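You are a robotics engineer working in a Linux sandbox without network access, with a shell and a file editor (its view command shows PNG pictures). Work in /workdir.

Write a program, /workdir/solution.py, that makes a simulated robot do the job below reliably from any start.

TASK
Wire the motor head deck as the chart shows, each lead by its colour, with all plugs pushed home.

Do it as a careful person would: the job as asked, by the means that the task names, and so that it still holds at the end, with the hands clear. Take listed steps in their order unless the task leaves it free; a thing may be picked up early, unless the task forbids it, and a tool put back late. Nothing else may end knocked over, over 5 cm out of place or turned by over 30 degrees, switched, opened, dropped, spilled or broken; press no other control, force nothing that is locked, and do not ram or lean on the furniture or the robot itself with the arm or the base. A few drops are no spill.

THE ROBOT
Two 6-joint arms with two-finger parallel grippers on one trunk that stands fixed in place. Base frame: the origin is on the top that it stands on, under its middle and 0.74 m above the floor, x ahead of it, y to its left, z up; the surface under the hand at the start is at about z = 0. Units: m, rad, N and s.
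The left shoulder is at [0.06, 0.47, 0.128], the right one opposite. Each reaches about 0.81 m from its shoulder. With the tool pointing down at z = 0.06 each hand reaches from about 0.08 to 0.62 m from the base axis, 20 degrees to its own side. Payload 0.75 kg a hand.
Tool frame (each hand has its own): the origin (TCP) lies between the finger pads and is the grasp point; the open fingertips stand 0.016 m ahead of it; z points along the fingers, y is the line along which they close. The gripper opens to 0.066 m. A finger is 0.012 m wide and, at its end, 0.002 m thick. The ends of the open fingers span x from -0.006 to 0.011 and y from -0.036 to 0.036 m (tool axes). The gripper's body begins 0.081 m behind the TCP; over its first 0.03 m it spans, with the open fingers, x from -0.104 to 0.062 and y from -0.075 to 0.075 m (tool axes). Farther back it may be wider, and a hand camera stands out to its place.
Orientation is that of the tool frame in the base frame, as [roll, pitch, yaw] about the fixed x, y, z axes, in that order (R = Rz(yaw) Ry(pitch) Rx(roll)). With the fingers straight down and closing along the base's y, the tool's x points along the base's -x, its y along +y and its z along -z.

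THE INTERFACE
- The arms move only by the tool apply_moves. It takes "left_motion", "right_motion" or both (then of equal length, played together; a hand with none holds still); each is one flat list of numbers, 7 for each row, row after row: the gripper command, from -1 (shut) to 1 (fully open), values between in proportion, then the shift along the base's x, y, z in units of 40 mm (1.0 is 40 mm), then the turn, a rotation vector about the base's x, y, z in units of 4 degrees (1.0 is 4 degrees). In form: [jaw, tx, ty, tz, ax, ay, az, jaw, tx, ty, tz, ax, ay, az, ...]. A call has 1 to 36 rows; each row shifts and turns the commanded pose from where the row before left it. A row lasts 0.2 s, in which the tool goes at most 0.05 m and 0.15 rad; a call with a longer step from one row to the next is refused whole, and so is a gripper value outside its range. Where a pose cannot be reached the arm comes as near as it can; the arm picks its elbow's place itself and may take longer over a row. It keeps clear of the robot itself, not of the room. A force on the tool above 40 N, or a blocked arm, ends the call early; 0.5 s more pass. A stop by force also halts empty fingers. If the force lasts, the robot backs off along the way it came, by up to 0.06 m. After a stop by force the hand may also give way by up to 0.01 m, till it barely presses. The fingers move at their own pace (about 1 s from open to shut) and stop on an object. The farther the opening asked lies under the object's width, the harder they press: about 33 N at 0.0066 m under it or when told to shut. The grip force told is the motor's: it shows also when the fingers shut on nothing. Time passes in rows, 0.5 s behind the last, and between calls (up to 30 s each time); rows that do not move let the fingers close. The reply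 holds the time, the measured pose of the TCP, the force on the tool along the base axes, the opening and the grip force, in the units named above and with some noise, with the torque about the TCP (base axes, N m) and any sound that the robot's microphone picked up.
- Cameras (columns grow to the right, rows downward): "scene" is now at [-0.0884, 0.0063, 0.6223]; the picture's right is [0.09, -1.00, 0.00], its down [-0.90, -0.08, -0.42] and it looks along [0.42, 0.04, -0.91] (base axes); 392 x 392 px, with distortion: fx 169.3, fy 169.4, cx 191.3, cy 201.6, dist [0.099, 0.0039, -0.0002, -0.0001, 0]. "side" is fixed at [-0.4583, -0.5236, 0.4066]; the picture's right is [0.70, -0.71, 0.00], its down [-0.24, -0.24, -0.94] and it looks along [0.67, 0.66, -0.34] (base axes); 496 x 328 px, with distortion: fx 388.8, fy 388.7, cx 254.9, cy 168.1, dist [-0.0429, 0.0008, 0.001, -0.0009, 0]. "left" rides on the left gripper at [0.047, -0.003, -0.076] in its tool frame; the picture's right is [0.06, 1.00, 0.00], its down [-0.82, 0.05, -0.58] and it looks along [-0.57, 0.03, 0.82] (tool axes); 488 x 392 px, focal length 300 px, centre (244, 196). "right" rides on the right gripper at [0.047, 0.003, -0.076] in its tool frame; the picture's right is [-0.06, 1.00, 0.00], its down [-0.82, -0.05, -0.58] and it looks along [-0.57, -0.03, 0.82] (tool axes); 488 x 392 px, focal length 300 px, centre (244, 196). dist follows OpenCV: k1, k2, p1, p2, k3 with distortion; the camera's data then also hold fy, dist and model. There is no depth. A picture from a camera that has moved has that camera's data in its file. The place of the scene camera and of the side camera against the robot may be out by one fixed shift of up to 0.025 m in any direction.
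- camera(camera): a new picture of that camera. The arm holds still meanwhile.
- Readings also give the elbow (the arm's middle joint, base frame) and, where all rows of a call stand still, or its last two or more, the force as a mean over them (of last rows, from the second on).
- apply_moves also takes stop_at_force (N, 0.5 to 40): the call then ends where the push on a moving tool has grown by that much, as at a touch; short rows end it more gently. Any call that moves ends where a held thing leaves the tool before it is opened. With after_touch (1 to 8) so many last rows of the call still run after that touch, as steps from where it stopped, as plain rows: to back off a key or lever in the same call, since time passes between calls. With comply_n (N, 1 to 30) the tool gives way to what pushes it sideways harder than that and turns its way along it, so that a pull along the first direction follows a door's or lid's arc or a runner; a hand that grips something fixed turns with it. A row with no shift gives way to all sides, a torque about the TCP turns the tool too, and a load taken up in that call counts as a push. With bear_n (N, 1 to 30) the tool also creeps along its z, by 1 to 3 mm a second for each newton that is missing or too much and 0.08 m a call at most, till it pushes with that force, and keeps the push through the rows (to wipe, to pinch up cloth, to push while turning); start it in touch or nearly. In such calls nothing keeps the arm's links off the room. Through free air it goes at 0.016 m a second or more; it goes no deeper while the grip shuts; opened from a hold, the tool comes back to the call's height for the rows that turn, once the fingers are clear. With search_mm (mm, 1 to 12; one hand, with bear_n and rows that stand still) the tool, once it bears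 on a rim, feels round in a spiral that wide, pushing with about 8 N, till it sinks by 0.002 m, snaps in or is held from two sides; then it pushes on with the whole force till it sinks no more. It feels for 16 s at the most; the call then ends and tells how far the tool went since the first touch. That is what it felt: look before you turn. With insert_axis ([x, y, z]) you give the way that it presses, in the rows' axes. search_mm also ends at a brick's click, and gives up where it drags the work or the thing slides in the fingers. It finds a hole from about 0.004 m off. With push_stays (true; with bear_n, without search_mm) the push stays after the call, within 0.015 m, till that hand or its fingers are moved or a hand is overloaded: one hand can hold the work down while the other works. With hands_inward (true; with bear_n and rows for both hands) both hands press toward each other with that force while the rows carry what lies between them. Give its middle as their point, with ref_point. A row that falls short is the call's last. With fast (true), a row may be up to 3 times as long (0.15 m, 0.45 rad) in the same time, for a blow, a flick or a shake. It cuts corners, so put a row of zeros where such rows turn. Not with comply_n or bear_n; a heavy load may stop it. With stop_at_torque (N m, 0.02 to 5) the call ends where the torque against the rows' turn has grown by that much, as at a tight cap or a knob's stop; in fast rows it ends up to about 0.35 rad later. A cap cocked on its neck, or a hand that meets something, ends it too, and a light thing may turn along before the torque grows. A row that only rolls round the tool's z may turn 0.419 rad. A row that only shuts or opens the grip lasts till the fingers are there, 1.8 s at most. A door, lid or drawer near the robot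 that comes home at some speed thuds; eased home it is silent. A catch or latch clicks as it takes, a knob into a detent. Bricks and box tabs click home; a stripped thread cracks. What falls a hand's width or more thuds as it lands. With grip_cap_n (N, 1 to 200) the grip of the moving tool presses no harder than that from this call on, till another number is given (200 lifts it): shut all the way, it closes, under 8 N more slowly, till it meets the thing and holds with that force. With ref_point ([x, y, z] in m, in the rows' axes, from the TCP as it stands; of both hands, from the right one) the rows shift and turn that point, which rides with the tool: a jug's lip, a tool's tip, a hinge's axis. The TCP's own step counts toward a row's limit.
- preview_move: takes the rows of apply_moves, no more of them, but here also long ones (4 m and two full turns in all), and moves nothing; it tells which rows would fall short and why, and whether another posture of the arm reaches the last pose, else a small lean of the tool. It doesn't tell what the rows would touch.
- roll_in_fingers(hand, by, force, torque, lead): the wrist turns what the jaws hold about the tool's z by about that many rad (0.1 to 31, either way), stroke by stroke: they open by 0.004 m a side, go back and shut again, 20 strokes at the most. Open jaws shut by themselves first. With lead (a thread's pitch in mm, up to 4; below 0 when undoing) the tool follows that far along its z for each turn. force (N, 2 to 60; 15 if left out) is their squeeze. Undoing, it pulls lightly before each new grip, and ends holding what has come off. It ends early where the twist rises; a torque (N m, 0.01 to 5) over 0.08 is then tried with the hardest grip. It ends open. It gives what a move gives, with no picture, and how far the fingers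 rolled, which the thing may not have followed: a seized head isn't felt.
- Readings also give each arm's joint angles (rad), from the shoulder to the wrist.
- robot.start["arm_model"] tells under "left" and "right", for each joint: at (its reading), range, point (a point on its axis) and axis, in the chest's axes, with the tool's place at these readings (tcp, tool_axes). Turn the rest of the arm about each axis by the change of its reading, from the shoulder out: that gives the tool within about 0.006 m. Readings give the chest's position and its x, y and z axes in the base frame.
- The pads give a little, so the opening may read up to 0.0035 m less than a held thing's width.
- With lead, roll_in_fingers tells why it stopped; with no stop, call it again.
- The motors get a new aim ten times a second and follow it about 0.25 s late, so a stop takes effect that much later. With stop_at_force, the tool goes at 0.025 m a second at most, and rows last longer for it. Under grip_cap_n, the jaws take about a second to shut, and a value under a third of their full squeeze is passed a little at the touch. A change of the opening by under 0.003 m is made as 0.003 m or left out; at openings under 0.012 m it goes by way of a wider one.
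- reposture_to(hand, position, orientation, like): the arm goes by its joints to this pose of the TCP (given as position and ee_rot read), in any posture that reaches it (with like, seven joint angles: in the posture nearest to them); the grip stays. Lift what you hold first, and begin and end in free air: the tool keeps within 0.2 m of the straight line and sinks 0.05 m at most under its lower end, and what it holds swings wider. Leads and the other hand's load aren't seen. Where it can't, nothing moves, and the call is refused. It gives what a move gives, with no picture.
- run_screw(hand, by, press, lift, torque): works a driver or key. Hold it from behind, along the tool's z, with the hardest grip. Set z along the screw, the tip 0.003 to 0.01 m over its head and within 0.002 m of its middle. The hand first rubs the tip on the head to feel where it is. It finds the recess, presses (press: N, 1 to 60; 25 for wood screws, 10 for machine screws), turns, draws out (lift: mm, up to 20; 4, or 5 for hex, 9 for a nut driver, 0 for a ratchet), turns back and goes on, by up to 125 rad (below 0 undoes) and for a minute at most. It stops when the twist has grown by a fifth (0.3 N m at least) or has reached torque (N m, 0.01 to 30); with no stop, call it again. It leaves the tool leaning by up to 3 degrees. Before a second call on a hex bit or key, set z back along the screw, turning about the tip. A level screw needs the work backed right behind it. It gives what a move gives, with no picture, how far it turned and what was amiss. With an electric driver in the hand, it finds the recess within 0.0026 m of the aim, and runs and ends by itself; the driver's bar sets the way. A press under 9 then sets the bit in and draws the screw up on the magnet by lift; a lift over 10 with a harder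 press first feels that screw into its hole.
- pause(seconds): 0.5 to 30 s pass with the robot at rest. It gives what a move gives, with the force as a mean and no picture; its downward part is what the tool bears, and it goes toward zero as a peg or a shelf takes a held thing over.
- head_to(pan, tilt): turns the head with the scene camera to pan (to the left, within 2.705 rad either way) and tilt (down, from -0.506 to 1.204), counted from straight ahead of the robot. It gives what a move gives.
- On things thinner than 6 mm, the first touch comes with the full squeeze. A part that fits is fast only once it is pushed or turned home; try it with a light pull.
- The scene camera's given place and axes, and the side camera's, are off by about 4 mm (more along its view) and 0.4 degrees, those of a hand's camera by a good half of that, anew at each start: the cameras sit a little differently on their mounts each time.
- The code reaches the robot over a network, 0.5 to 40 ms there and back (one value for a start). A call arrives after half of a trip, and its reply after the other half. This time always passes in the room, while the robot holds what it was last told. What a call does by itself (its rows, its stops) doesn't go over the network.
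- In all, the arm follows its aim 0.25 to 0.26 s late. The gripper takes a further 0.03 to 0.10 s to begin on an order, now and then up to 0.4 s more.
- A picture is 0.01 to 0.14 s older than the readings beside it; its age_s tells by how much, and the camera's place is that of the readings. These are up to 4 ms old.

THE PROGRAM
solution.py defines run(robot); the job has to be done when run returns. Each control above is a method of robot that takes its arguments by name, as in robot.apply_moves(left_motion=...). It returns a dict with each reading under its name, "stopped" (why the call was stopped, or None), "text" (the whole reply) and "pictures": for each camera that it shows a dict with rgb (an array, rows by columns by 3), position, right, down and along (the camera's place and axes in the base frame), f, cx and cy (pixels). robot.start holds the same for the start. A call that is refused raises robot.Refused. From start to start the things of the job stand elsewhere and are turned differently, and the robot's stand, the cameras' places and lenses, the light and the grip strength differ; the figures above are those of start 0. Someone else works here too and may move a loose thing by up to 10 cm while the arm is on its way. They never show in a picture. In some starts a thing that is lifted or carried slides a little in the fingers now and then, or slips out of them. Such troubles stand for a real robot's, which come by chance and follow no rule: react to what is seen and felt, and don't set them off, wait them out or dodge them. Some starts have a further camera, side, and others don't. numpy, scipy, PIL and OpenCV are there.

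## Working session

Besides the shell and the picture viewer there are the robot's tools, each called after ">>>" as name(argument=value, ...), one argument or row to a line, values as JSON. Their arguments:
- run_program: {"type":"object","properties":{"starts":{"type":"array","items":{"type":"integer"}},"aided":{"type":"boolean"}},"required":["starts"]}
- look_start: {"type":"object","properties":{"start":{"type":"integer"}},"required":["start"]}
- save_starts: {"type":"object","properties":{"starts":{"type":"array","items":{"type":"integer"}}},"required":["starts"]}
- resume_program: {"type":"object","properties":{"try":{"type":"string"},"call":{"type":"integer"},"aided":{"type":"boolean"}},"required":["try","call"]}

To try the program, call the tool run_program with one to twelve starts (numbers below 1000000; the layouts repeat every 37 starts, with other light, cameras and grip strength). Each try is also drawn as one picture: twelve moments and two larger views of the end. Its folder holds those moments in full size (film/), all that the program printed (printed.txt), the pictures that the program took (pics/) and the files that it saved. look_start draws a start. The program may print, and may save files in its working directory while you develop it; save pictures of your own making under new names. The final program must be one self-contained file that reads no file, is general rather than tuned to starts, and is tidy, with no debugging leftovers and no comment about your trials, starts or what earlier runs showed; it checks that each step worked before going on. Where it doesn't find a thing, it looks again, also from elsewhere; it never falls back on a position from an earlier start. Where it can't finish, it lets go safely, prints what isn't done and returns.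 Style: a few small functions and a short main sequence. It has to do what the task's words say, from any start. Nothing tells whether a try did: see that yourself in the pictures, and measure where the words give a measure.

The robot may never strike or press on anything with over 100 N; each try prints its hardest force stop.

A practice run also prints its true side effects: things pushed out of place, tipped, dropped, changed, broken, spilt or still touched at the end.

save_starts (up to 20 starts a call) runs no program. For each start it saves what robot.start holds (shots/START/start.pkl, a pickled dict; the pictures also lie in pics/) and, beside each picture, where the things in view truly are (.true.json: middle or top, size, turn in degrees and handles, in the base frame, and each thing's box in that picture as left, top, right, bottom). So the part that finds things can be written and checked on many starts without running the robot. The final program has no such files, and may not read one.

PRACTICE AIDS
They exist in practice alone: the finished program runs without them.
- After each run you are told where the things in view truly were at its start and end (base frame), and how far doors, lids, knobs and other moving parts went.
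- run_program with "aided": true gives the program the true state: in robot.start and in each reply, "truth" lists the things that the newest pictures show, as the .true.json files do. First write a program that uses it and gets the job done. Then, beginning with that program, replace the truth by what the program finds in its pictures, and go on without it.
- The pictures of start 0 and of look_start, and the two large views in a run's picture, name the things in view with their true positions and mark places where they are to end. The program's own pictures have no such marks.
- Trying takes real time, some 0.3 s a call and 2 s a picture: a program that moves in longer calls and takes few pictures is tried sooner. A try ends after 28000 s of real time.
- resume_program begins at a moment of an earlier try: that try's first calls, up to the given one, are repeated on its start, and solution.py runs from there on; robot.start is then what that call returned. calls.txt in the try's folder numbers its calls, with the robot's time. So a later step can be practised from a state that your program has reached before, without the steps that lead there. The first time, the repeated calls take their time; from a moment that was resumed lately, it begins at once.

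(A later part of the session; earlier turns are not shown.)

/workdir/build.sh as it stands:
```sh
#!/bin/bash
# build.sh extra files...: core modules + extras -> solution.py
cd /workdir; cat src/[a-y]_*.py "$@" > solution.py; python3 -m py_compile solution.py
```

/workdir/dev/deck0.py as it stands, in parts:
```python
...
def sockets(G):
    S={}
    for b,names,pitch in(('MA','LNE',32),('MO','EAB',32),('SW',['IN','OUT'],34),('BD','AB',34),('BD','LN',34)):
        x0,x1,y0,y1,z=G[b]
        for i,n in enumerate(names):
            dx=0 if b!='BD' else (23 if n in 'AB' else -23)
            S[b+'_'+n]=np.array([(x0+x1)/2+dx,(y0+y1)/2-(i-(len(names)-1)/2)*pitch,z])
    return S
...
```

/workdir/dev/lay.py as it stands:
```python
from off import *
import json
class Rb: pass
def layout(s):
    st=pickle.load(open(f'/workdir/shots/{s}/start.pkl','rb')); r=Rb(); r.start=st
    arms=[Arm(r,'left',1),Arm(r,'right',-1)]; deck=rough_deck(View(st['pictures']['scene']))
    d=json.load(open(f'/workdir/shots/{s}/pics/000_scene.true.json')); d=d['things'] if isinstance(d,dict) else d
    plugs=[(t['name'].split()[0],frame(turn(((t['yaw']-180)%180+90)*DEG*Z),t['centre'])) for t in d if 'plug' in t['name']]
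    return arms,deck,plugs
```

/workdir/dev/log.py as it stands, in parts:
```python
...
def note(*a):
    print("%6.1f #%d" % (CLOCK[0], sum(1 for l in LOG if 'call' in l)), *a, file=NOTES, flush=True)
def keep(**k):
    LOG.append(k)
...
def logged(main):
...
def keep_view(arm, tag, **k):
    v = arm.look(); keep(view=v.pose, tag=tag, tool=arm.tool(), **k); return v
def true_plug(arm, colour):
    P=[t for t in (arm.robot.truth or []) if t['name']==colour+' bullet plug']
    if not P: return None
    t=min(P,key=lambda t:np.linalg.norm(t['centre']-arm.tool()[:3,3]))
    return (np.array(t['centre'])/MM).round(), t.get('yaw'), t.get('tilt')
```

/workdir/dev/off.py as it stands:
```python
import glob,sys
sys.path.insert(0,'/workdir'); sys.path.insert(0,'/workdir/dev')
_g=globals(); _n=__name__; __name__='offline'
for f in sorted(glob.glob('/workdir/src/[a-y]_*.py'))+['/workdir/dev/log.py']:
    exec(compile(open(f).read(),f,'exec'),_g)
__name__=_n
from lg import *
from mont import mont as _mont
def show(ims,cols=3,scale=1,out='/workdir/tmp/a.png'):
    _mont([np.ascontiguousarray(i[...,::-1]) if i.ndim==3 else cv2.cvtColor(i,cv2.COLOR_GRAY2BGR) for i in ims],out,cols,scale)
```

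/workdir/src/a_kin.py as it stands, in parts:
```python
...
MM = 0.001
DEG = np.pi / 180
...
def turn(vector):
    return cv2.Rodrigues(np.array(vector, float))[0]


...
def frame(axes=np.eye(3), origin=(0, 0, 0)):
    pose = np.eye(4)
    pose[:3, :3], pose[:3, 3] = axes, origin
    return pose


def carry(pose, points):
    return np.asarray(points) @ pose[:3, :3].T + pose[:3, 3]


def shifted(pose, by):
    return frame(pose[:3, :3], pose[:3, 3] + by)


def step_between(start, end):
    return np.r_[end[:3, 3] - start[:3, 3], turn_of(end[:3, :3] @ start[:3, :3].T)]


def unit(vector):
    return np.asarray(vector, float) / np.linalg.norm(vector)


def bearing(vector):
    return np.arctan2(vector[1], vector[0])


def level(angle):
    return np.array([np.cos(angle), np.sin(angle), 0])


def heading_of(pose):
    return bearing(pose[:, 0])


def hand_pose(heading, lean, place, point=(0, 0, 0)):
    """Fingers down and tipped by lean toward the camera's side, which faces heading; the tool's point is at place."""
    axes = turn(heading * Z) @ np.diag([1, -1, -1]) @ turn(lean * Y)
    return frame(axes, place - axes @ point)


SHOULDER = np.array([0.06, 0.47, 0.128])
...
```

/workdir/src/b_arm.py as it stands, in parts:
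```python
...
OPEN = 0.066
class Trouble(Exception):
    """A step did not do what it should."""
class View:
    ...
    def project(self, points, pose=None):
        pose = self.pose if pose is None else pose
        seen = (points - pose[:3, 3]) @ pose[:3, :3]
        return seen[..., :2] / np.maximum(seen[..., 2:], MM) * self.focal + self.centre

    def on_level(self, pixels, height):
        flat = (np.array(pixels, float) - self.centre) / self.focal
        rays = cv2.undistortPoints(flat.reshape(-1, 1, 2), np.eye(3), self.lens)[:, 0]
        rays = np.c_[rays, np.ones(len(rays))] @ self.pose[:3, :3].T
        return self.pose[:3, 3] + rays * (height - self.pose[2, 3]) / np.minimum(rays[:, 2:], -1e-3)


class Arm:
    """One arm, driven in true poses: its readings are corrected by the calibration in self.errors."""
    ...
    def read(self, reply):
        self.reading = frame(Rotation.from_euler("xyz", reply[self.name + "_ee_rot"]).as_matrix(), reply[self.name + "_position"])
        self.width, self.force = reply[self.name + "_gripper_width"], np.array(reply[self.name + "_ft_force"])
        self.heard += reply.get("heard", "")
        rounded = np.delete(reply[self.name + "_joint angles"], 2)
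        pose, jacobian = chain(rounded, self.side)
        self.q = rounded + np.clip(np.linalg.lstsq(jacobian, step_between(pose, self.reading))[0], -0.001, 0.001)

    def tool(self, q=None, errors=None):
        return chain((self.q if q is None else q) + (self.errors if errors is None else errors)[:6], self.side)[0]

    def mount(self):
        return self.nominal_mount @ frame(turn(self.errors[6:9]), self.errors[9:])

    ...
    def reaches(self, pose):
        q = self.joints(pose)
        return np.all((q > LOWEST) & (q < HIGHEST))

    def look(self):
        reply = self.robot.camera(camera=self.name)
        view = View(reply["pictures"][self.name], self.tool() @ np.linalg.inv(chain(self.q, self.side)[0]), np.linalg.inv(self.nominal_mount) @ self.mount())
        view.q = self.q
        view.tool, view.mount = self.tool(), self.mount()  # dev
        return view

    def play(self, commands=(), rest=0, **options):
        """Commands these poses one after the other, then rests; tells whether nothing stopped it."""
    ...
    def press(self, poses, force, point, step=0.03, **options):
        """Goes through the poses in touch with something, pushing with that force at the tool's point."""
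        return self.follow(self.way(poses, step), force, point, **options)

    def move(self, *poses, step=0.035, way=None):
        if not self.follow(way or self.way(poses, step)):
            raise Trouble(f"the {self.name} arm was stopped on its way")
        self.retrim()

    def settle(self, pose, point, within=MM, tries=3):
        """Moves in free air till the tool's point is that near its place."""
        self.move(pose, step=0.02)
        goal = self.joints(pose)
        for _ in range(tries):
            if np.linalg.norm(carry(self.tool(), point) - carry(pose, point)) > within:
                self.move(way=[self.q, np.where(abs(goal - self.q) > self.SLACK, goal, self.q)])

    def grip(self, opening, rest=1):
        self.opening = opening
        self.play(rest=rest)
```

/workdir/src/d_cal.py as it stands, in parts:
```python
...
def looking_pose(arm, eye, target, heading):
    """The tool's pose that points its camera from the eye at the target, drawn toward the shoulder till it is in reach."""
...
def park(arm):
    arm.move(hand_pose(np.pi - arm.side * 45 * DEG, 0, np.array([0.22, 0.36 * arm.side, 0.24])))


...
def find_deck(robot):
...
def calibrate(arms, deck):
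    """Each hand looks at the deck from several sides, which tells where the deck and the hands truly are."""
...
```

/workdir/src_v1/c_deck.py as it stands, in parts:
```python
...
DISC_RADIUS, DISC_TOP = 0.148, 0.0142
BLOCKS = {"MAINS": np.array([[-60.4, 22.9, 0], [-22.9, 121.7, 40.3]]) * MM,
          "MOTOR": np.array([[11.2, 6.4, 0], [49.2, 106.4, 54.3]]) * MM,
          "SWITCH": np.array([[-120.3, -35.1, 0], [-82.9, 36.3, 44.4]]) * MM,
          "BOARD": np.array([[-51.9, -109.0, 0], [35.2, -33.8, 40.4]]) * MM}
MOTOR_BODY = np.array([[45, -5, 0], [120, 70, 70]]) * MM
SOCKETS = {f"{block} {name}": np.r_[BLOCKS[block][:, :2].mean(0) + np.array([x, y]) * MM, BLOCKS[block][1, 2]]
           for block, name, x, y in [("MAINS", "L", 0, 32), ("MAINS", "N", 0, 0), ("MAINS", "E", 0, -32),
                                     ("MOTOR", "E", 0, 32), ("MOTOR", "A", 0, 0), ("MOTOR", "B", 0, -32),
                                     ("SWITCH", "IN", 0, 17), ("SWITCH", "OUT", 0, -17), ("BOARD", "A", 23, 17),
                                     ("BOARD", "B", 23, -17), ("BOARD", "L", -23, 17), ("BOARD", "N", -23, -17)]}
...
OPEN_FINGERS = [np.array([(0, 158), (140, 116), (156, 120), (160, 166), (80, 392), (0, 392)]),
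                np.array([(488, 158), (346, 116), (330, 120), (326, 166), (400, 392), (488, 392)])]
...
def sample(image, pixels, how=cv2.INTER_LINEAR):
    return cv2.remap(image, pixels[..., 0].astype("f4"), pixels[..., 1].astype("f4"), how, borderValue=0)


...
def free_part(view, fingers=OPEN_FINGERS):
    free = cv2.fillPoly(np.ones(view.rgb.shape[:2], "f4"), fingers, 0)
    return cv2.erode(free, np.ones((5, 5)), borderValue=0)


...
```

```bash
cd /workdir; cat > src/d_deck.py <<'E'


# ---------------------------------------------------------------- room for the hands

PIN, BODY, CONE, THICK = np.array([14, 24, 9, 11]) * MM
CLAMPS = np.radians([60, -60, 140, -140])
HAND = np.array([[x, side * y, z] for side in (-1, 0, 1) for x, y, z in (
    (-0.104, 0.035, -0.105), (-0.104, 0.035, -0.16), (-0.06, 0.04, -0.081), (0.062, 0.04, -0.081), (0.075, 0.04, -0.11),
    (-0.03, 0.075, -0.081), (0.03, 0.075, -0.081), (0.025, 0.03, -0.045), (-0.025, 0.03, -0.045))])


class Deck:
    """The deck where it stands, and which of its sockets have been filled."""

    def __init__(self, pose):
        self.pose, self.middle, self.filled = pose, pose[:3, 3], set()
        self.sockets = {name: carry(pose, place) for name, place in SOCKETS.items()}

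    def local(self, places):
        return carry(np.linalg.inv(self.pose), places)

    def rim(self, angle, beyond=0.0):
        return carry(self.pose, level(angle) * (DISC_RADIUS + beyond))

    def covers(self, places, margin=0.0):
        """Which places lie over the disc or over one of its clamps."""
        local = self.local(places)
        over = np.hypot(local[..., 0], local[..., 1]) < DISC_RADIUS + margin
        for angle in CLAMPS:
            over |= (abs(local @ level(angle) - DISC_RADIUS) < 0.02 + margin) & (abs(local @ level(angle + np.pi / 2)) < 0.011 + margin)
        return over

    def headroom(self, pose):
        """How far the hand's body stays above the bench, the wired deck, the chart behind it and the robot's own parts."""
        places = carry(pose, HAND)
        x, y, z = self.local(places).T
        tops = [self.covers(places, 0.005) * 0.025, (abs(y) < 0.34) * np.clip(2 * (x - 0.125), 0, 0.26),
                (np.hypot(places[:, 0] + 0.14 * z, places[:, 1]) < 0.05) * 0.6,
                (np.hypot(places[:, 0] - SHOULDER[0], abs(places[:, 1]) - SHOULDER[1]) < 0.13) * 0.2]
        for (x0, y0, _), (x1, y1, top) in [*BLOCKS.values(), MOTOR_BODY]:
            tops.append(((x0 - 0.005 < x) & (x < x1 + 0.005) & (y0 - 0.005 < y) & (y < y1 + 0.005)) * (top + BODY))
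        return (z - np.max(tops, axis=0)).min()

    def suits(self, arm, *poses):
        return all(arm.reaches(pose) and self.headroom(pose) > 0.002 for pose in poses)


def rise(arm, height):
    pose = arm.tool()
    if pose[2, 3] < height - 0.003:
        arm.move(shifted(pose, (height - pose[2, 3]) * Z))


def travel(arm, pose, height):
    """Up to that height, over and down to the pose."""
    arm.move(*(shifted(end, (height - end[2, 3]) * Z) for end in (arm.tool(), pose) if end[2, 3] < height - 0.005), pose)


def make_way(arms, arm):
    for other in arms:
        if other is not arm and other.side * other.tool()[1, 3] < 0.3:
            rise(other, 0.18)
            park(other)
E
cat > src/e_see.py <<'E'


# ---------------------------------------------------------------- seeing the leads

PAD, GRIP = np.array([-0.001, 0, 0.01]), 0.032
# Red over green, blue over green, and green, as logarithms relative to the bench top; then the spread of each.
TINTS = {"brown": [0.38, -0.11, -0.95, 0.16, 0.16, 0.5], "black": [-0.02, 0.1, -1.55, 0.14, 0.16, 0.5],
         "blue": [-0.45, 0.8, -0.85, 0.3, 0.28, 0.7], "green": [-0.8, -0.55, -0.5, 0.3, 0.35, 0.7],
         "red": [1.1, 0.08, -1.25, 0.3, 0.25, 0.7], "white": [-0.06, 0.22, 0.12, 0.12, 0.11, 0.35]}
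BARE = [0, 0, -0.1, 0.09, 0.09, 0.45]
SHUT_FINGERS = [np.array([(0, 200), (215, 105), (273, 105), (488, 200), (488, 392), (0, 392)])]


def tints(rgb):
    r, g, b = cv2.split(np.log(cv2.GaussianBlur(rgb.astype("f4"), (0, 0), 0.6) + 12))
    return np.dstack([r - g, b - g, g])


class BenchView:
    """A hand's picture of the bench: where the bench shows, and all colours relative to the bench's."""

    def __init__(self, view, deck, fingers=OPEN_FINGERS):
        self.view, seen = view, tints(view.rgb)
        pixels = np.indices(seen.shape[1::-1]).T.reshape(-1, 2)
        hidden_by_deck = np.any([deck.covers(view.on_level(pixels, height), MM) for height in (0, DISC_TOP)], axis=0)
        self.shown = free_part(view, fingers) * ~hidden_by_deck.reshape(seen.shape[:2])
        bench = seen[self.shown > 0] if self.shown.any() else seen[0]
        self.relative = seen - np.median(bench[bench[:, 2] >= np.median(bench[:, 2])], axis=0)
        self.bare = self.like(BARE)

    def like(self, tint):
        return np.exp(-0.5 * (((self.relative - tint[:3]) / tint[3:]) ** 2).sum(-1)).astype("f4")

    def clutter(self, pose, along, across):
        """How much of this patch of the bench is covered; what the picture does not show counts a little."""
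        at = self.view.project(carry(pose, flat_grid(along, across, MM)))
        return np.where(sample(self.shown, at) > 0.5, sample(self.bare, at) < 0.2, 0.1).mean()


def flat_grid(along, across, cell):
    x, y = np.meshgrid(np.arange(-along, along + cell / 2, cell), np.arange(-across, across + cell / 2, cell))
    return np.dstack([x, y, 0 * x])


def match_plugs(view, like, centre, reach, headings, cell):
    """Scores and poses of the lying plug's outline wherever it fits near the centre, the best first."""
    x, y, _ = np.moveaxis(flat_grid(0.03, 0.012, cell), 2, 0)
    half = np.interp(x, [-BODY / 2 - CONE, -BODY / 2, 1e-5 - BODY / 2, BODY / 2, BODY / 2 + 1e-5], [2 * MM, 3.9 * MM, THICK / 2, THICK / 2, -MM])
    shape, found = np.clip((half - abs(y)) / cell + 0.5, 0, 1).astype("f4"), []
    grid, middles = flat_grid(reach + 0.03, reach + 0.012, cell), flat_grid(reach, reach, cell)
    grain = (np.indices(grid.shape[:2]).sum(0) % 2 * 0.16).astype("f4")
    for heading in headings:
        pose = frame(turn(heading * Z), centre)
        scores = cv2.matchTemplate(sample(like, view.project(carry(pose, grid))) + grain, shape, cv2.TM_CCOEFF_NORMED)
        peaks = (scores > 0.5) & (scores == cv2.dilate(scores, np.ones((9, 9))))
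        found += [(score, pose @ frame(origin=middle)) for score, middle in zip(scores[peaks], middles[peaks])]
    return sorted(found, key=lambda item: -item[0])


def lying_plugs(bench, deck, colour, centre, reach):
    """The plugs of this colour that lie on the bench near the centre: the score and pose of each, with x toward the pin."""
    view, like, plugs = bench.view, bench.like(TINTS[colour]) * bench.shown, []
    for score, pose in match_plugs(view, like, centre, reach, np.arange(24) * 15 * DEG, 1.5 * MM):
        x, y, _ = deck.local(pose[:3, 3])
        whole = sample(bench.shown, view.project(carry(pose, flat_grid(0.016, 0.008, 0.008)))).all() and (x < 0.15 or abs(y) > 0.33)
        if whole and len(plugs) < 4 and all(np.any(abs(carry(np.linalg.inv(other), pose[:3, 3])) > [0.025, 0.009, 1]) for _, other in plugs):
            headings = heading_of(pose) + np.arange(-10, 11, 2) * DEG
            plugs += match_plugs(view, like, pose[:3, 3], 3 * MM, np.r_[headings, headings + np.pi], 0.5 * MM)[:1]
    return sorted((plug for plug in plugs if plug[0] > 0.68), key=lambda plug: -plug[0])


def held_outline():
    """Weighted points on a held plug's silhouette, measured from its tip: its right, left, upper and lower edges in the picture."""
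    def line(start, end, count, weight):
        return np.c_[np.linspace(start, end, count) * MM, np.full(count, weight / count)]

    right, left = (np.r_[line((-16, 5.3 * s, 4.3), (-22, 5.3 * s, 4.3), 5, 1), line((-7, 1.65 * s, 0), (-3, 1.65 * s, 0), 3, 0.4),
                         line((-42, 3.2 * s, 0), (-46.3, 2.5 * s, 0), 5, 0.7)] for s in (-1, 1))
    upper = np.r_[line((-14.3, -4, 5.2), (-14.3, -2.6, 5.2), 3, 0.75), line((-14.3, 4, 5.2), (-14.3, 2.6, 5.2), 3, 0.75),
                  line((-0.2, -0.5, 1.2), (-0.2, 0.5, 1.2), 3, 0.8)]
    lower = np.r_[line((-38.3, -4.8, -3.5), (-38.3, 4.8, -3.5), 2, 0.8), line((-46.8, -2.1, -1.3), (-46.8, 2.1, -1.3), 2, 0.6)]
    return right, left, upper, lower


def held_pose(slant, tilt=0.0):
    """Pose in the tool's axes of a well-gripped plug's tip, x along the plug, when it slants from the fingers toward the camera."""
    axes = turn(tilt * X) @ turn((slant - np.pi / 2) * Y) @ np.diag([1, -1, -1])
    return frame(axes, PAD + axes[:, 0] * GRIP)


def slant_of(held):
    return np.arctan2(held[0, 0], held[2, 0])


def silhouette_maps(bench):
    """How clearly an edge runs through each pixel with the bare bench to its right, to its left, above and below it."""
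    smooth, maps = cv2.GaussianBlur(bench.view.rgb.astype("f4"), (0, 0), 0.7), []
    for right, down in ((1, 0), (-1, 0), (0, -1), (0, 1)):
        slope = np.linalg.norm(cv2.Sobel(smooth, -1, abs(right), abs(down), scale=0.125), axis=2)
        peak = cv2.dilate(slope, np.ones((1 + 6 * abs(down), 1 + 6 * abs(right))))
        maps.append(slope / (peak + 5) * np.roll(bench.bare, (-3 * down, -3 * right), (0, 1)))
    return maps


def see_held(benches, camera):
    """How well a plug's silhouette fits between the fingers in these pictures, and its pose there."""
    maps, outline, front = np.mean([silhouette_maps(bench) for bench in benches], axis=0), held_outline(), np.array([-PIN, 0, THICK / 2])
    middle, slants, tilts = carry(held_pose(35 * DEG), front), np.arange(10, 75, 3) * DEG, [0]
    ray = unit(middle - camera[:3, 3])
    for cell, reach in (((0.5, 0.5, 2), (24, 6, 8)), ((0.15, 0.15, 0.6), (3, 4, 4))):
        steps = np.array(list(itertools.product(*(np.arange(-n, n + 1) for n in reach)))) * cell * MM
        places, fits = middle + steps @ [unit(np.cross(Y, ray)), Y, ray], []
        for slant, tilt in itertools.product(slants, tilts):
            usual = held_pose(slant, tilt)
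            axes = usual[:3, :3]
            score = sum(sample(edges, benches[0].view.project(places[:, None] + (part[:, :3] - front) @ axes.T, camera)) @ part[:, 3] for edges, part in zip(maps, outline))
            score -= (((places - carry(usual, front)) / 0.016) ** 2).sum(1)
            fits.append((score.max(), frame(axes, places[score.argmax()] - axes @ front)))
        score, held = max(fits, key=lambda fit: fit[0])
        middle, slants, tilts = carry(held, front), slant_of(held) + np.arange(-3, 4) * DEG, np.arange(-3, 3.1, 1.5) * DEG
    return score, held
E
cat > src/f_pick.py <<'E'


# ---------------------------------------------------------------- taking up a plug

def survey(arm, deck, place):
    """Looks down on the bench at that place."""
    arm.opening = OPEN
    travel(arm, looking_pose(arm, place * [1, 1, 0] + [-0.03, 0, 0.28], place * [1, 1, 0] + 0.02 * X, np.pi), 0.17)
    view = arm.look()
    keep(view=view.pose, tool=view.tool, tag="survey")
    return BenchView(view, deck), view.on_level([view.centre], THICK / 2)[0]


def search_places(deck, side):
    return [np.array([x, deck.middle[1] + side * y, 0]) for x, y in ((0.12, 0.2), (0.27, 0.22), (0.38, 0.27), (0.26, 0.38))]


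def find_leads(arms, deck):
    """Where each lead lies."""
    best = {}
    for arm in arms:
        make_way(arms, arm)
        for place in search_places(deck, arm.side):
            bench, middle = survey(arm, deck, place)
            for colour in TINTS:
                for score, plug in lying_plugs(bench, deck, colour, middle, 0.21):
                    best[colour] = max(best.get(colour, (0,)), (score, tuple(plug[:3, 3])))
    return {colour: np.array(place) for colour, (_, place) in best.items()}


def pick_pose(arm, deck, plug):
    """The hand's pose with its fingertips on the bench on both sides of the lying plug, or None."""
    fingertips = np.array([[x, y, 0.016] for x in (-0.006, 0.006) for y in (-0.013, 0.013)])
    for twist, lean in itertools.product((0, 7, -7, 14, -14), (30, 22, 15, 8, 0, -10)):
        pose = hand_pose(heading_of(plug) + twist * DEG, lean * DEG, carry(plug, (PIN + BODY / 2 - GRIP) * X), PAD)
        pose[2, 3] -= carry(pose, fingertips)[:, 2].min()
        free = not deck.covers(carry(pose, np.r_[fingertips, fingertips * [1.5, 1.2, 0]]), 2 * MM).any()
        if free and deck.suits(arm, pose, shifted(pose, 0.07 * Z)):
            return pose


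def crowding(bench, plug):
    return max(bench.clutter(plug @ frame(origin=[-0.006, y, 0]), 0.009, 0.003) for y in (-0.012, 0.012))


def find_plug(arms, deck, colour, last_seen):
    """Looks for a loose plug of this colour that a hand can take, first where that lead was seen last."""
    places = sorted(search_places(deck, 1) + search_places(deck, -1), key=lambda place: np.linalg.norm(place - last_seen))
    for place in [(last_seen + deck.middle + unit(last_seen - deck.middle) * 0.19) / 2, *places[:5]]:
        arm = arms[int(place[1] < deck.middle[1])]
        make_way(arms, arm)
        bench, middle = survey(arm, deck, place)
        found = lying_plugs(bench, deck, colour, middle, 0.21)
        note("survey", colour, [(round(float(s), 2), (deck.local(p[:3, 3])[:2] / MM).round(), round(heading_of(p) / DEG), round(crowding(bench, p), 2), pick_pose(arm, deck, p) is not None) for s, p in found])
        plugs = [plug for score, plug in sorted(found, key=lambda item: crowding(bench, item[1]) - item[0]) if pick_pose(arm, deck, plug) is not None]
        if plugs:
            return arm, plugs[0], bench
    raise Trouble(f"no loose {colour} plug was found within reach")


def close_in(arm, deck, colour, plug):
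    """Looks at the lying plug from close by till the hand hovers right over it; gives the plug's pose and the pose to grip it in."""
    pose = pick_pose(arm, deck, plug)
    for _ in range(3):
        travel(arm, shifted(pose, 0.07 * Z), 0.15 if np.linalg.norm((arm.tool() - pose)[:2, 3]) > 0.05 else 0)
        view = arm.look()
        keep(view=view.pose, tool=view.tool, tag="hover", colour=colour)
        near = lying_plugs(BenchView(view, deck), deck, colour, plug[:3, 3], 0.03)
        if not near:
            raise Trouble(f"the {colour} plug is not where it was")
        before, plug = plug, min(near, key=lambda fit: 10 * np.linalg.norm((fit[1] - plug)[:3, 3]) - fit[0])[1]
        note(colour, "hover", round(near[0][0], 2), (plug - before)[:2, 3] / MM, round(heading_of(plug) / DEG))
        pose = pick_pose(arm, deck, plug)
        if pose is None:
            raise Trouble(f"the {colour} plug lies out of reach")
        if plug[:3, 0] @ before[:3, 0] > 0.95 and np.linalg.norm((plug - before)[:3, 3]) < 0.012:
            break
    return plug, pose


def take(arm, deck, colour, plug):
    """Grips the lying plug and lifts it; gives its pose in the hand."""
    plug, pose = close_in(arm, deck, colour, plug)
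    arm.opening = 0.021
    arm.settle(shifted(pose, 0.02 * Z), PAD, 1.5 * MM)
    arm.press([pose], -2 * Z, PAD, step=0.01)
    note("down", (arm.tool() - pose)[:3, 3] / MM @ plug[:3, :3], "lean", round(np.arcsin(pose[2, 0]) / DEG))
    if arm.tool()[2, 3] > pose[2, 3] + 0.005:
        raise Trouble(f"the fingers met something beside the {colour} plug")
    arm.grip(0, 3)
    held = np.linalg.inv(arm.tool()) @ plug @ frame(origin=(PIN + BODY / 2) * X)
    if not 0.0085 < arm.width < 0.0112:
        arm.grip(0.021)
        raise Trouble(f"the fingers did not get the {colour} plug alone")
    rise(arm, 0.045)
    return frame(held_pose(slant_of(held))[:3, :3], held[:3, 3] * [1, 0, 1])


def check_grip(arm):
    if arm.width < 0.008:
        raise Trouble("the plug slipped out of the fingers")


def swing_poses(deck, held, slant, angle):
    """The hand's poses that keep the pin's tip at the foot of the rim while the plug turns in the fingers to that slant."""
    foot, pad, now = deck.rim(angle, MM) + 0.002 * Z, carry(held, -GRIP * X), slant_of(held)
    return [hand_pose(heading_of(deck.pose) + angle + np.pi, (25 * DEG - b) / 3, foot, pad + GRIP * np.array([np.sin(b), 0, np.cos(b)]))
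            for b in np.linspace(now, slant, int(abs(now - slant) / (7 * DEG)) + 2)]


def rim_places(arm, deck, bench, near):
    """Angles at which the hand can work at the deck's rim, those that are clear and close to that place first."""
    def cost(angle):
        patch = frame(deck.pose[:3, :3] @ turn(angle * Z), deck.rim(angle, 0.022))
        return bench.clutter(patch, 0.018, 0.01) + 3 * np.linalg.norm((deck.rim(angle) - near)[:2])

    angles = np.radians([*range(72, 130, 7), 152, 160, 170]) * arm.side
    return sorted((angle for angle in angles if deck.suits(arm, *swing_poses(deck, held_pose(80 * DEG), 25 * DEG, angle))), key=cost)


def turn_upright(arm, deck, held, slant, angle):
    """With a light grip, sets the pin against the deck's rim and swings the hand over it."""
    swing, inward = swing_poses(deck, held, slant, angle), unit(deck.middle - deck.rim(angle))
    start = shifted(swing[0], 0.002 * Z - 0.007 * inward)
    travel(arm, shifted(start, 0.025 * Z - 0.005 * inward), 0.07)
    arm.settle(start, held[:3, 3], 1.5 * MM, 2)
    arm.play(rest=1, grip_cap_n=8)
    arm.press([swing[0], *swing], 3 * inward, held[:3, 3])
    note("swing", round(angle / DEG), (arm.tool() - swing[-1])[:3, 3] / MM @ turn(heading_of(swing[0]) * Z), arm.force)
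    arm.press([shifted(swing[-1], -0.008 * inward)], 0 * Z, PAD, grip_cap_n=200)


def measure_held(arm, deck, angles):
    """Looks at the held plug against the bench beside the deck; gives its pose in the hand."""
    best, usual = (0, None), held_pose(30 * DEG)[:3, 3]
    for angle in angles[:3]:
        benches = []
        for aside, beyond in ((-3.5, 0.022), (3.5, 0.038)):
            pose = hand_pose(heading_of(deck.pose) + angle + np.pi, 0, deck.rim(angle + aside * DEG, beyond) + 0.03 * Z, usual)
            travel(arm, pose, 0.14 if np.linalg.norm((arm.tool() - pose)[:2, 3]) > 0.07 else 0)
            benches.append(BenchView(arm.look(), deck, SHUT_FINGERS))
            keep(view=benches[-1].view.pose, tool=arm.tool(), mount=arm.mount(), tag="pivoted", colour=arm.colour)
        check_grip(arm)
        best = max(best, see_held(benches, arm.mount()), key=lambda fit: fit[0])
        note("held", round(best[0], 1), "slant", round(slant_of(best[1]) / DEG), "slid", (carry(best[1], -GRIP * X) - PAD) @ best[1][:3, :3] / MM, true_held(arm, best[1]))
        if best[0] > 4:
            break
    if best[0] < 3.2:
        raise Trouble("the plug was not made out in the fingers")
    return best[1]
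E
cat > src/g_plug.py <<'E'


# ---------------------------------------------------------------- plugging in

def gap(points, *line):
    """The least distance, seen from above, between the points and a line with corners."""
    along = np.concatenate([np.linspace(a, b, 40) for a, b in zip(line, line[1:])])
    return min((np.linalg.norm((along - point)[:, :2], axis=1).min() for point in points), default=1)


def socket_poses(arm, deck, socket, held):
    """The hand's poses that stand the held plug on the socket, those that face the shoulder first."""
    place = deck.sockets[socket]
    poses = [hand_pose(bearing(arm.shoulder - place) + aside * DEG, -slant_of(held), place, held[:3, 3]) for aside in sorted(range(-90, 91, 10), key=abs)]
    return [pose for pose in poses if deck.suits(arm, shifted(pose, -0.02 * Z), shifted(pose, 0.06 * Z))]


def best_slant(arm, deck, socket):
    for slant in np.arange(28, 54, 4) * DEG:
        if all(socket_poses(arm, deck, socket, held_pose(slant + change)) for change in (-4 * DEG, 2 * DEG)):
            return slant
    raise Trouble(f"{socket} is out of the {arm.name} hand's reach")


def stand_up(arm, deck, socket, held, angles):
    """Turns the plug in the fingers till it can be stood on the socket; gives its pose in the hand."""
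    slant = best_slant(arm, deck, socket)
    for attempt in range(5):
        if slant_of(held) < slant + 9 * DEG and socket_poses(arm, deck, socket, held):
            return held
        if slant_of(held) < slant or attempt == 4:
            raise Trouble("the plug would not turn in the fingers as needed")
        turn_upright(arm, deck, held, slant, angles[attempt // 2 % len(angles)])
        held = measure_held(arm, deck, angles[attempt // 2 % len(angles):])


def plan_route(arm, deck, socket, held, anchor):
    """The hand's pose at the socket and a place to pass on the way, so that the cord trails clear of the empty sockets."""
    place, routes = deck.sockets[socket], []
    empty = [other for name, other in deck.sockets.items() if name not in deck.filled | {socket}]
    for (rank, pose), bend in itertools.product(enumerate(socket_poses(arm, deck, socket, held)), (0, 0.04, -0.04)):
        via, loop = (place + anchor) / 2 + bend * unit(np.cross(Z, place - anchor)), place - 0.03 * level(heading_of(pose))
        if bend == 0 or deck.covers(anchor, -0.01) and deck.suits(arm, shifted(pose, (via - place) * [1, 1, 0] + 0.05 * Z)):
            clear = min(gap(empty, place, loop, via, anchor), 0.025) + min(gap([place], loop, via), 0.022)
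            routes.append((clear - 0.0002 * rank - 0.03 * abs(bend), pose, via))
    return max(routes, key=lambda route: route[0])[1:]


def carry_over(arm, deck, socket, held, anchor):
    """Carries the plug to just above the socket, no higher than need be, so that the lead's other end is not dragged along."""
    (pose, via), tip, place = plan_route(arm, deck, socket, held, anchor), held[:3, 3], deck.sockets[socket]
    start = carry(arm.tool(), tip)
    height = 0.105 if gap([deck.sockets[name] for name in deck.filled], start, via, place) < 0.035 else 0.075
    note("route", round(np.degrees(heading_of(pose) - bearing(arm.shoulder - place) + np.pi) % 360 - 180), deck.local(via)[:2] / MM, height)
    arm.move(shifted(arm.tool(), (height - 0.01 - start[2]) * Z), *(shifted(pose, np.r_[stop[:2], height] - place) for stop in (via, place)), shifted(pose, 0.02 * Z))
    return pose


def depth(arm, deck, socket, held):
    return deck.sockets[socket][2] - carry(arm.tool(), held[:3, 3])[2]


def feel_for_socket(arm, deck, socket, held, pose):
    """Lets the pin feel its way into the socket; tells whether it went in."""
    tip = held[:3, 3]
    arm.settle(shifted(pose, 0.008 * Z), tip)
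    view = arm.look()
    keep(view=view.pose, tool=view.tool, mount=view.mount, tag="over", colour=arm.colour, socket=socket, held=held)
    note("over", socket, (carry(arm.tool(), tip) - deck.sockets[socket]) / MM, true_plug(arm, arm.colour))
    check_grip(arm)
    arm.heard = ""
    arm.play(rest=1, bear_n=12, search_mm=4, insert_axis=[0, 0, -1])
    note("searched", (carry(arm.tool(), tip) - deck.sockets[socket]) / MM, "turned", step_between(pose, arm.tool())[3:] @ pose[:3, :3] / DEG)
    return depth(arm, deck, socket, held) > 0.004 and gap([carry(arm.tool(), tip)], deck.sockets[socket], deck.sockets[socket]) < 0.007


def push_home(arm, deck, socket, held):
    """Pushes straight down, harder and harder, till the plug is heard to snap in; tells whether it did."""
    home, push = shifted(arm.tool(), (depth(arm, deck, socket, held) - PIN) * Z), -12 * Z
    for _ in range(7):
        if "snap" in arm.heard or not arm.press([home], push, held[:3, 3]):
            break
        note("push", push, (carry(arm.tool(), held[:3, 3]) - deck.sockets[socket]) / MM, arm.force)
        if arm.force[2] > 35 or depth(arm, deck, socket, held) > PIN + 0.005:
            break
        push = push + 0.5 * arm.force * [1, 1, 0] - min(7, 37 - arm.force[2]) * Z
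    arm.press([arm.tool()], -2 * Z, held[:3, 3])
    return "snap" in arm.heard


def let_go(arm):
    arm.grip(0.02)
    pose = arm.tool()
    arm.move(shifted(pose, 0.025 * Z - 0.02 * pose[:3, 2]), shifted(pose, 0.06 * Z - 0.04 * pose[:3, 2]))


def plug_in(arm, deck, socket, held, angles, anchor):
    """Brings the held plug into the socket and lets go of it once it is home."""
    for _ in range(3):
        held = stand_up(arm, deck, socket, held, angles)
        pose = carry_over(arm, deck, socket, held, anchor)
        home = feel_for_socket(arm, deck, socket, held, pose) and push_home(arm, deck, socket, held)
        keep_view(arm, "home" if home else "failed", colour=arm.colour, socket=socket, held=held)
        note("HOME" if home else "FAILED", true_plug(arm, arm.colour))
        if home:
            deck.filled.add(socket)
            return let_go(arm)
        arm.press([shifted(pose, 0.03 * Z)], 0 * Z, PAD, step=0.01)
        held = measure_held(arm, deck, angles)
    raise Trouble(f"the plug did not go into {socket}")


def lay_down(arm, deck, angle):
    """Puts what the hand may hold on the bench beside the deck, and lifts the hand."""
    if arm.opening == 0 and arm.width > 0.002:
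        pose = hand_pose(heading_of(deck.pose) + angle, 15 * DEG, deck.rim(angle, 0.06) + 0.04 * Z)
        travel(arm, pose, 0.14 if deck.covers(arm.tool()[:3, 3]) else 0.07)
    arm.grip(0.025)
    rise(arm, 0.15)


def connect(arms, deck, colour, sockets, places):
    """Puts one more plug of this lead into one of its sockets."""
    arm, plug, bench = find_plug(arms, deck, colour, places.get(colour, search_places(deck, 1)[1]))
    arm.colour = colour  # dev
    places[colour] = plug[:3, 3]
    socket = min(set(sockets) - deck.filled, key=lambda name: np.linalg.norm(deck.sockets[name] - deck.rim(100 * DEG * arm.side)))
    first = [deck.sockets[name] for name in deck.filled & set(sockets)]
    angles = rim_places(arm, deck, bench, (first or [deck.sockets[socket]])[0])
    note("=====", colour, socket)
    try:
        plug_in(arm, deck, socket, take(arm, deck, colour, plug), angles, (first or [deck.rim(angles[0], 0.04)])[0])
    except Trouble:
        lay_down(arm, deck, angles[0])
        raise


def next_lead(deck, wiring):
    """Of these leads, the one that will lie farthest from the sockets of the others."""
    def clearance(colour):
        others = [deck.sockets[name] for other in wiring if other != colour for name in wiring[other]]
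        return gap(others, *(deck.sockets[name] for name in wiring[colour]))

    return max(wiring, key=clearance)


def wire(arms, deck, colour, sockets, places):
    for _ in range(5):
        if not deck.filled.issuperset(sockets):
            try:
                connect(arms, deck, colour, sockets, places)
            except Trouble as trouble:
                note("TROUBLE", trouble)
                print(f"{colour} lead: {trouble}")
E
cat >> dev/log.py <<'E'
def true_held(arm, held):
    t=true_plug(arm, arm.colour)
    if t is None or t[1] is None: return None
    return "true slant %.0f dz %.1f"%(t[2]-np.arcsin(arm.tool()[2,0])/DEG, carry(arm.tool()@held,-0.0235*X)[2]/MM-t[0][2])
E
cat > dev/f5.py <<'E'
WIRING={'brown':('MAINS L','SWITCH IN'),'black':('SWITCH OUT','BOARD L'),'blue':('MAINS N','BOARD N'),'green':('MAINS E','MOTOR E'),'red':('BOARD A','MOTOR A'),'white':('BOARD B','MOTOR B')}
def main(robot):
    arms=[Arm(robot,'left',1),Arm(robot,'right',-1)]
    for arm in arms: park(arm)
    deck=Deck(calibrate(arms,find_deck(robot)))
    keep(deck=deck.pose,errors=[a.errors for a in arms])
    places=find_leads(arms,deck)
    note({c:(deck.local(p)[:2]/MM).round() for c,p in places.items()})
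    todo=dict(WIRING)
    while todo:
        colour=next_lead(deck,todo)
        wire(arms,deck,colour,todo.pop(colour),places)
    for arm in arms[::-1]:
        make_way(arms,arm); arm.opening=OPEN
        travel(arm,looking_pose(arm,deck.middle+[-0.05,0.03*arm.side,0.26],deck.middle+[0.0,0,0.04],np.pi),0.2); keep_view(arm,'final')
    park(arms[0])
    print('missing',set(SOCKETS)-deck.filled)
run=logged(main)
E
mv src/d_deck.py src/d_room.py; ls src; ./build.sh dev/log.py dev/f5.py
cd dev; cat > t15.py <<'E'
from lay import *
exec(open('f5.py').read().split('def main')[0])
class B: 
    def clutter(s,*a): return 0
for s in range(24):
    arms,pose,plugs=layout(s); deck=Deck(pose); out=[]; todo=dict(WIRING)
    bad=[c for c,p in plugs if pick_pose(arms[int(p[1,3]<pose[1,3])],deck,p) is None]
    while todo:
        col=next_lead(deck,todo); ss=todo.pop(col); arm=arms[col in ('black','red','white')]
        for k in range(2):
            socket = min(set(ss) - deck.filled, key=lambda name: np.linalg.norm(deck.sockets[name] - deck.rim(100 * DEG * arm.side)))
            first = [deck.sockets[name] for name in deck.filled & set(ss)]
            angles = rim_places(arm, deck, B(), (first or [deck.sockets[socket]])[0])
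            try:
                b=best_slant(arm,deck,socket); h=held_pose(b+2*DEG)
                p,via=plan_route(arm,deck,socket,h,(first or [deck.rim(angles[0], 0.04)])[0])
                out.append('%s%s %d r%d/%d h%d'%(socket[:2],socket.split()[1][0],b/DEG+.5,abs(angles[0])/DEG+.5,len(angles),(heading_of(p)-heading_of(pose))/DEG%360))
                if s==2: print(socket,deck.local(via)/MM)
            except Exception as e: out.append('%s FAIL %s'%(socket,e))
            deck.filled.add(socket)
    print('%2d'%s,bad,'|'.join(out))
E
time python3 t15.py
```

```text
a_kin.py
b_arm.py
c_deck.py
d_cal.py
d_room.py
e_see.py
f_pick.py
g_plug.py
 0 [] BOL 28 r121/8 h314|SWO 28 r121/8 h353|MOE 28 r79/9 h163|MAE 28 r79/9 h121|MAN 28 r121/9 h43|BON 28 r121/9 h57|MAL 28 r107/9 h185|SWI 28 r107/9 h102|BOB 28 r79/8 h207|MOB 28 r79/8 h220|BOA 28 r72/8 h219|MOA 28 r72/8 h231
 1 [] BOL 28 r121/11 h314|SWO 28 r121/11 h222|MOE 28 r79/9 h168|MAE 28 r79/9 h127|MAN 28 r121/9 h50|BON 28 r121/9 h29|MAL 28 r107/9 h183|SWI 28 r107/9 h128|BOB 28 r79/11 h208|MOB 36 r79/11 h222|BOA 28 r72/11 h220|MOA 44 r72/11 h223
BOARD L [ -53.91 -113.07   20.2 ]
SWITCH OUT [-66.48 -35.4   42.4 ]
MOTOR E [ 33.04 136.47  27.15]
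MAINS E [-5.73 64.35 47.3 ]
MAINS N [-48.31 126.04  20.15]
BOARD N [-76.42 -10.61  40.35]
MAINS L [-48.31 142.04  20.15]
SWITCH IN [-71.62  60.95  42.35]
BOARD B [  25.26 -136.47   20.2 ]
MOTOR B [ 62.05 -37.46  47.35]
BOARD A [  36.37 -116.6    20.2 ]
MOTOR A [62.04 -4.56 47.35]
 2 ['red'] BOL 28 r114/11 h330|SWO 28 r114/11 h220|MOE 28 r79/8 h160|MAE 28 r79/8 h120|MAN 28 r107/8 h32|BON 28 r107/8 h55|MAL 28 r107/8 h185|SWI 28 r107/8 h133|BOB 28 r79/11 h204|MOB 28 r79/11 h219|BOA 28 r72/11 h216|MOA 28 r72/11 h230
 3 [] BOL 28 r128/10 h303|SWO 28 r128/10 h214|MOE 28 r79/7 h160|MAE 28 r79/7 h110|MAN 28 r121/7 h42|BON 28 r121/7 h137|MAL 28 r107/7 h183|SWI 28 r107/7 h103|BOB 28 r79/10 h205|MOB 28 r79/10 h221|BOA 28 r72/10 h218|MOA 28 r72/10 h232
 4 ['red'] BOL 28 r121/9 h305|SWO 28 r121/9 h226|MOE 28 r79/4 h161|MAE 28 r79/4 h111|MAN 28 r121/4 h42|BON 28 r121/4 h59|MAL 28 r121/4 h52|SWI 28 r121/4 h24|BOB 28 r79/9 h207|MOB 28 r79/9 h220|BOA 28 r72/9 h219|MOA 28 r72/9 h231
 5 [] BOL 28 r114/11 h329|SWO 28 r114/11 h218|MOE 28 r79/8 h159|MAE 28 r79/8 h119|MAN 28 r107/8 h31|BON 28 r107/8 h64|MAL 28 r107/8 h183|SWI 28 r107/8 h132|BOB 28 r79/11 h202|MOB 28 r79/11 h218|BOA 28 r72/11 h214|MOA 28 r72/11 h229
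 6 [] BOL 28 r128/10 h302|SWO 28 r128/10 h221|MOE 28 r79/8 h160|MAE 28 r79/8 h120|MAN 28 r107/8 h32|BON 28 r107/8 h55|MAL 28 r107/8 h184|SWI 28 r107/8 h133|BOB 28 r79/10 h205|MOB 28 r79/10 h220|BOA 28 r72/10 h217|MOA 28 r72/10 h231
 7 [] BOL 28 r114/11 h330|SWO 28 r114/11 h219|MOE 28 r79/8 h159|MAE 28 r79/8 h119|MAN 28 r107/8 h31|BON 28 r107/8 h64|MAL 28 r107/8 h183|SWI 28 r107/8 h132|BOB 28 r79/11 h203|MOB 28 r79/11 h218|BOA 28 r72/11 h215|MOA 28 r72/11 h230
 8 [] BOL 28 r128/10 h301|SWO 28 r128/10 h221|MOE 28 r79/8 h163|MAE 28 r79/8 h123|MAN 28 r107/8 h35|BON 28 r107/8 h147|MAL 28 r107/8 h187|SWI 28 r107/8 h125|BOB 28 r79/10 h205|MOB 28 r79/10 h220|BOA 28 r72/10 h217|MOA 28 r72/10 h231
 9 ['blue'] BOL 28 r121/9 h310|SWO 28 r121/9 h220|MOE 28 r79/8 h162|MAE 28 r79/8 h111|MAN 28 r121/8 h43|BON 28 r121/8 h57|MAL 28 r107/8 h185|SWI 28 r107/8 h103|BOB 28 r79/9 h203|MOB 28 r79/9 h217|BOA 28 r72/9 h215|MOA 28 r72/9 h228
10 [] BOL 28 r128/10 h303|SWO 28 r128/10 h214|MOE 28 r79/7 h161|MAE 28 r79/7 h111|MAN 28 r121/7 h42|BON 28 r121/7 h147|MAL 28 r107/7 h184|SWI 28 r107/7 h104|BOB 28 r79/10 h205|MOB 28 r79/10 h221|BOA 28 r72/10 h218|MOA 28 r72/10 h233
11 [] BOL 28 r121/11 h314|SWO 28 r121/11 h222|MOE 28 r79/9 h168|MAE 28 r79/9 h126|MAN 28 r121/9 h49|BON 28 r121/9 h29|MAL 28 r107/9 h183|SWI 28 r107/9 h127|BOB 28 r79/11 h208|MOB 40 r79/11 h222|BOA 28 r72/11 h220|MOA 48 r72/11 h223
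12 [] BOL 28 r114/11 h331|SWO 28 r114/11 h222|MOE 28 r79/9 h161|MAE 28 r79/9 h112|MAN 28 r121/9 h43|BON 32 r121/9 h138|MAL 28 r107/9 h185|SWI 28 r107/9 h105|BOB 28 r79/11 h203|MOB 28 r79/11 h219|BOA 28 r72/11 h215|MOA 28 r72/11 h231
13 [] BOL 28 r128/10 h301|SWO 28 r128/10 h222|MOE 28 r79/9 h163|MAE 28 r79/9 h113|MAN 28 r121/9 h45|BON 28 r121/9 h150|MAL 28 r107/9 h187|SWI 28 r107/9 h126|BOB 28 r79/10 h203|MOB 28 r79/10 h219|BOA 28 r72/10 h216|MOA 28 r72/10 h231
14 ['green'] BOL 28 r121/11 h306|SWO 28 r121/11 h215|MOE 28 r79/8 h167|MAE 28 r79/8 h116|MAN 28 r107/8 h28|BON 28 r107/8 h31|MAL 28 r107/8 h180|SWI 28 r107/8 h128|BOB 28 r79/11 h209|MOB 28 r79/11 h224|BOA 28 r72/11 h221|MOA 28 r72/11 h225
15 ['green', 'red'] BOL 28 r121/7 h309|SWO 28 r121/7 h359|MOE 28 r79/5 h162|MAE 28 r79/5 h111|MAN 28 r121/5 h42|BON 28 r121/5 h30|MAL 28 r121/5 h53|SWI 28 r121/5 h24|BOB 28 r79/7 h202|MOB 28 r79/7 h224|BOA 28 r72/7 h223|MOA 28 r72/7 h225
16 [] BOL 28 r121/11 h304|SWO 28 r121/11 h222|MOE 28 r79/9 h168|MAE 28 r79/9 h116|MAN 28 r121/9 h49|BON 28 r121/9 h28|MAL 28 r107/9 h182|SWI 28 r107/9 h127|BOB 28 r79/11 h209|MOB 40 r79/11 h222|BOA 28 r72/11 h220|MOA 48 r72/11 h224
17 [] BOL 28 r121/8 h309|SWO 28 r121/8 h218|MOE 28 r79/8 h168|MAE 28 r79/8 h116|MAN 28 r107/8 h28|BON 28 r107/8 h31|MAL 28 r107/8 h181|SWI 28 r107/8 h127|BOB 28 r79/8 h203|MOB 28 r79/8 h216|BOA 28 r72/8 h214|MOA 28 r72/8 h227
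18 [] BOL 28 r121/11 h305|SWO 28 r121/11 h216|MOE 28 r79/7 h163|MAE 28 r79/7 h113|MAN 28 r121/7 h45|BON 28 r121/7 h139|MAL 28 r107/7 h186|SWI 28 r107/7 h126|BOB 28 r79/11 h207|MOB 28 r79/11 h222|BOA 28 r72/11 h219|MOA 28 r72/11 h224
19 [] BOL 28 r114/11 h329|SWO 28 r114/11 h219|MOE 28 r79/8 h161|MAE 28 r79/8 h121|MAN 28 r107/8 h33|BON 28 r107/8 h145|MAL 28 r107/8 h185|SWI 28 r107/8 h133|BOB 28 r79/11 h202|MOB 28 r79/11 h218|BOA 28 r72/11 h215|MOA 28 r72/11 h230
20 ['blue'] BOL 28 r121/9 h308|SWO 28 r121/9 h217|MOE 28 r79/8 h159|MAE 28 r79/8 h117|MAN 28 r107/8 h30|BON 28 r107/8 h52|MAL 28 r107/8 h182|SWI 28 r107/8 h129|BOB 28 r79/9 h201|MOB 28 r79/9 h215|BOA 28 r72/9 h223|MOA 28 r72/9 h226
21 ['green'] BOL 28 r121/8 h311|SWO 28 r121/8 h231|MOE 28 r79/6 h159|MAE 28 r79/6 h118|MAN 28 r121/6 h49|BON 28 r121/6 h55|MAL 28 r121/6 h51|SWI 28 r121/6 h100|BOB 28 r79/8 h204|MOB 28 r79/8 h217|BOA 28 r72/8 h215|MOA 28 r72/8 h229
22 [] BOL 28 r128/10 h301|SWO 28 r128/10 h221|MOE 28 r79/8 h159|MAE 28 r79/8 h119|MAN 28 r107/8 h31|BON 28 r107/8 h64|MAL 28 r107/8 h183|SWI 28 r107/8 h132|BOB 28 r79/10 h204|MOB 28 r79/10 h219|BOA 28 r72/10 h216|MOA 28 r72/10 h231
23 [] BOL 28 r114/11 h329|SWO 28 r114/11 h219|MOE 28 r79/8 h159|MAE 28 r79/8 h119|MAN 28 r107/8 h31|BON 28 r107/8 h53|MAL 28 r107/8 h183|SWI 28 r107/8 h131|BOB 28 r79/11 h203|MOB 28 r79/11 h218|BOA 28 r72/11 h215|MOA 28 r72/11 h230
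real	0m15.695s
user	0m15.290s
sys	0m0.227s
```

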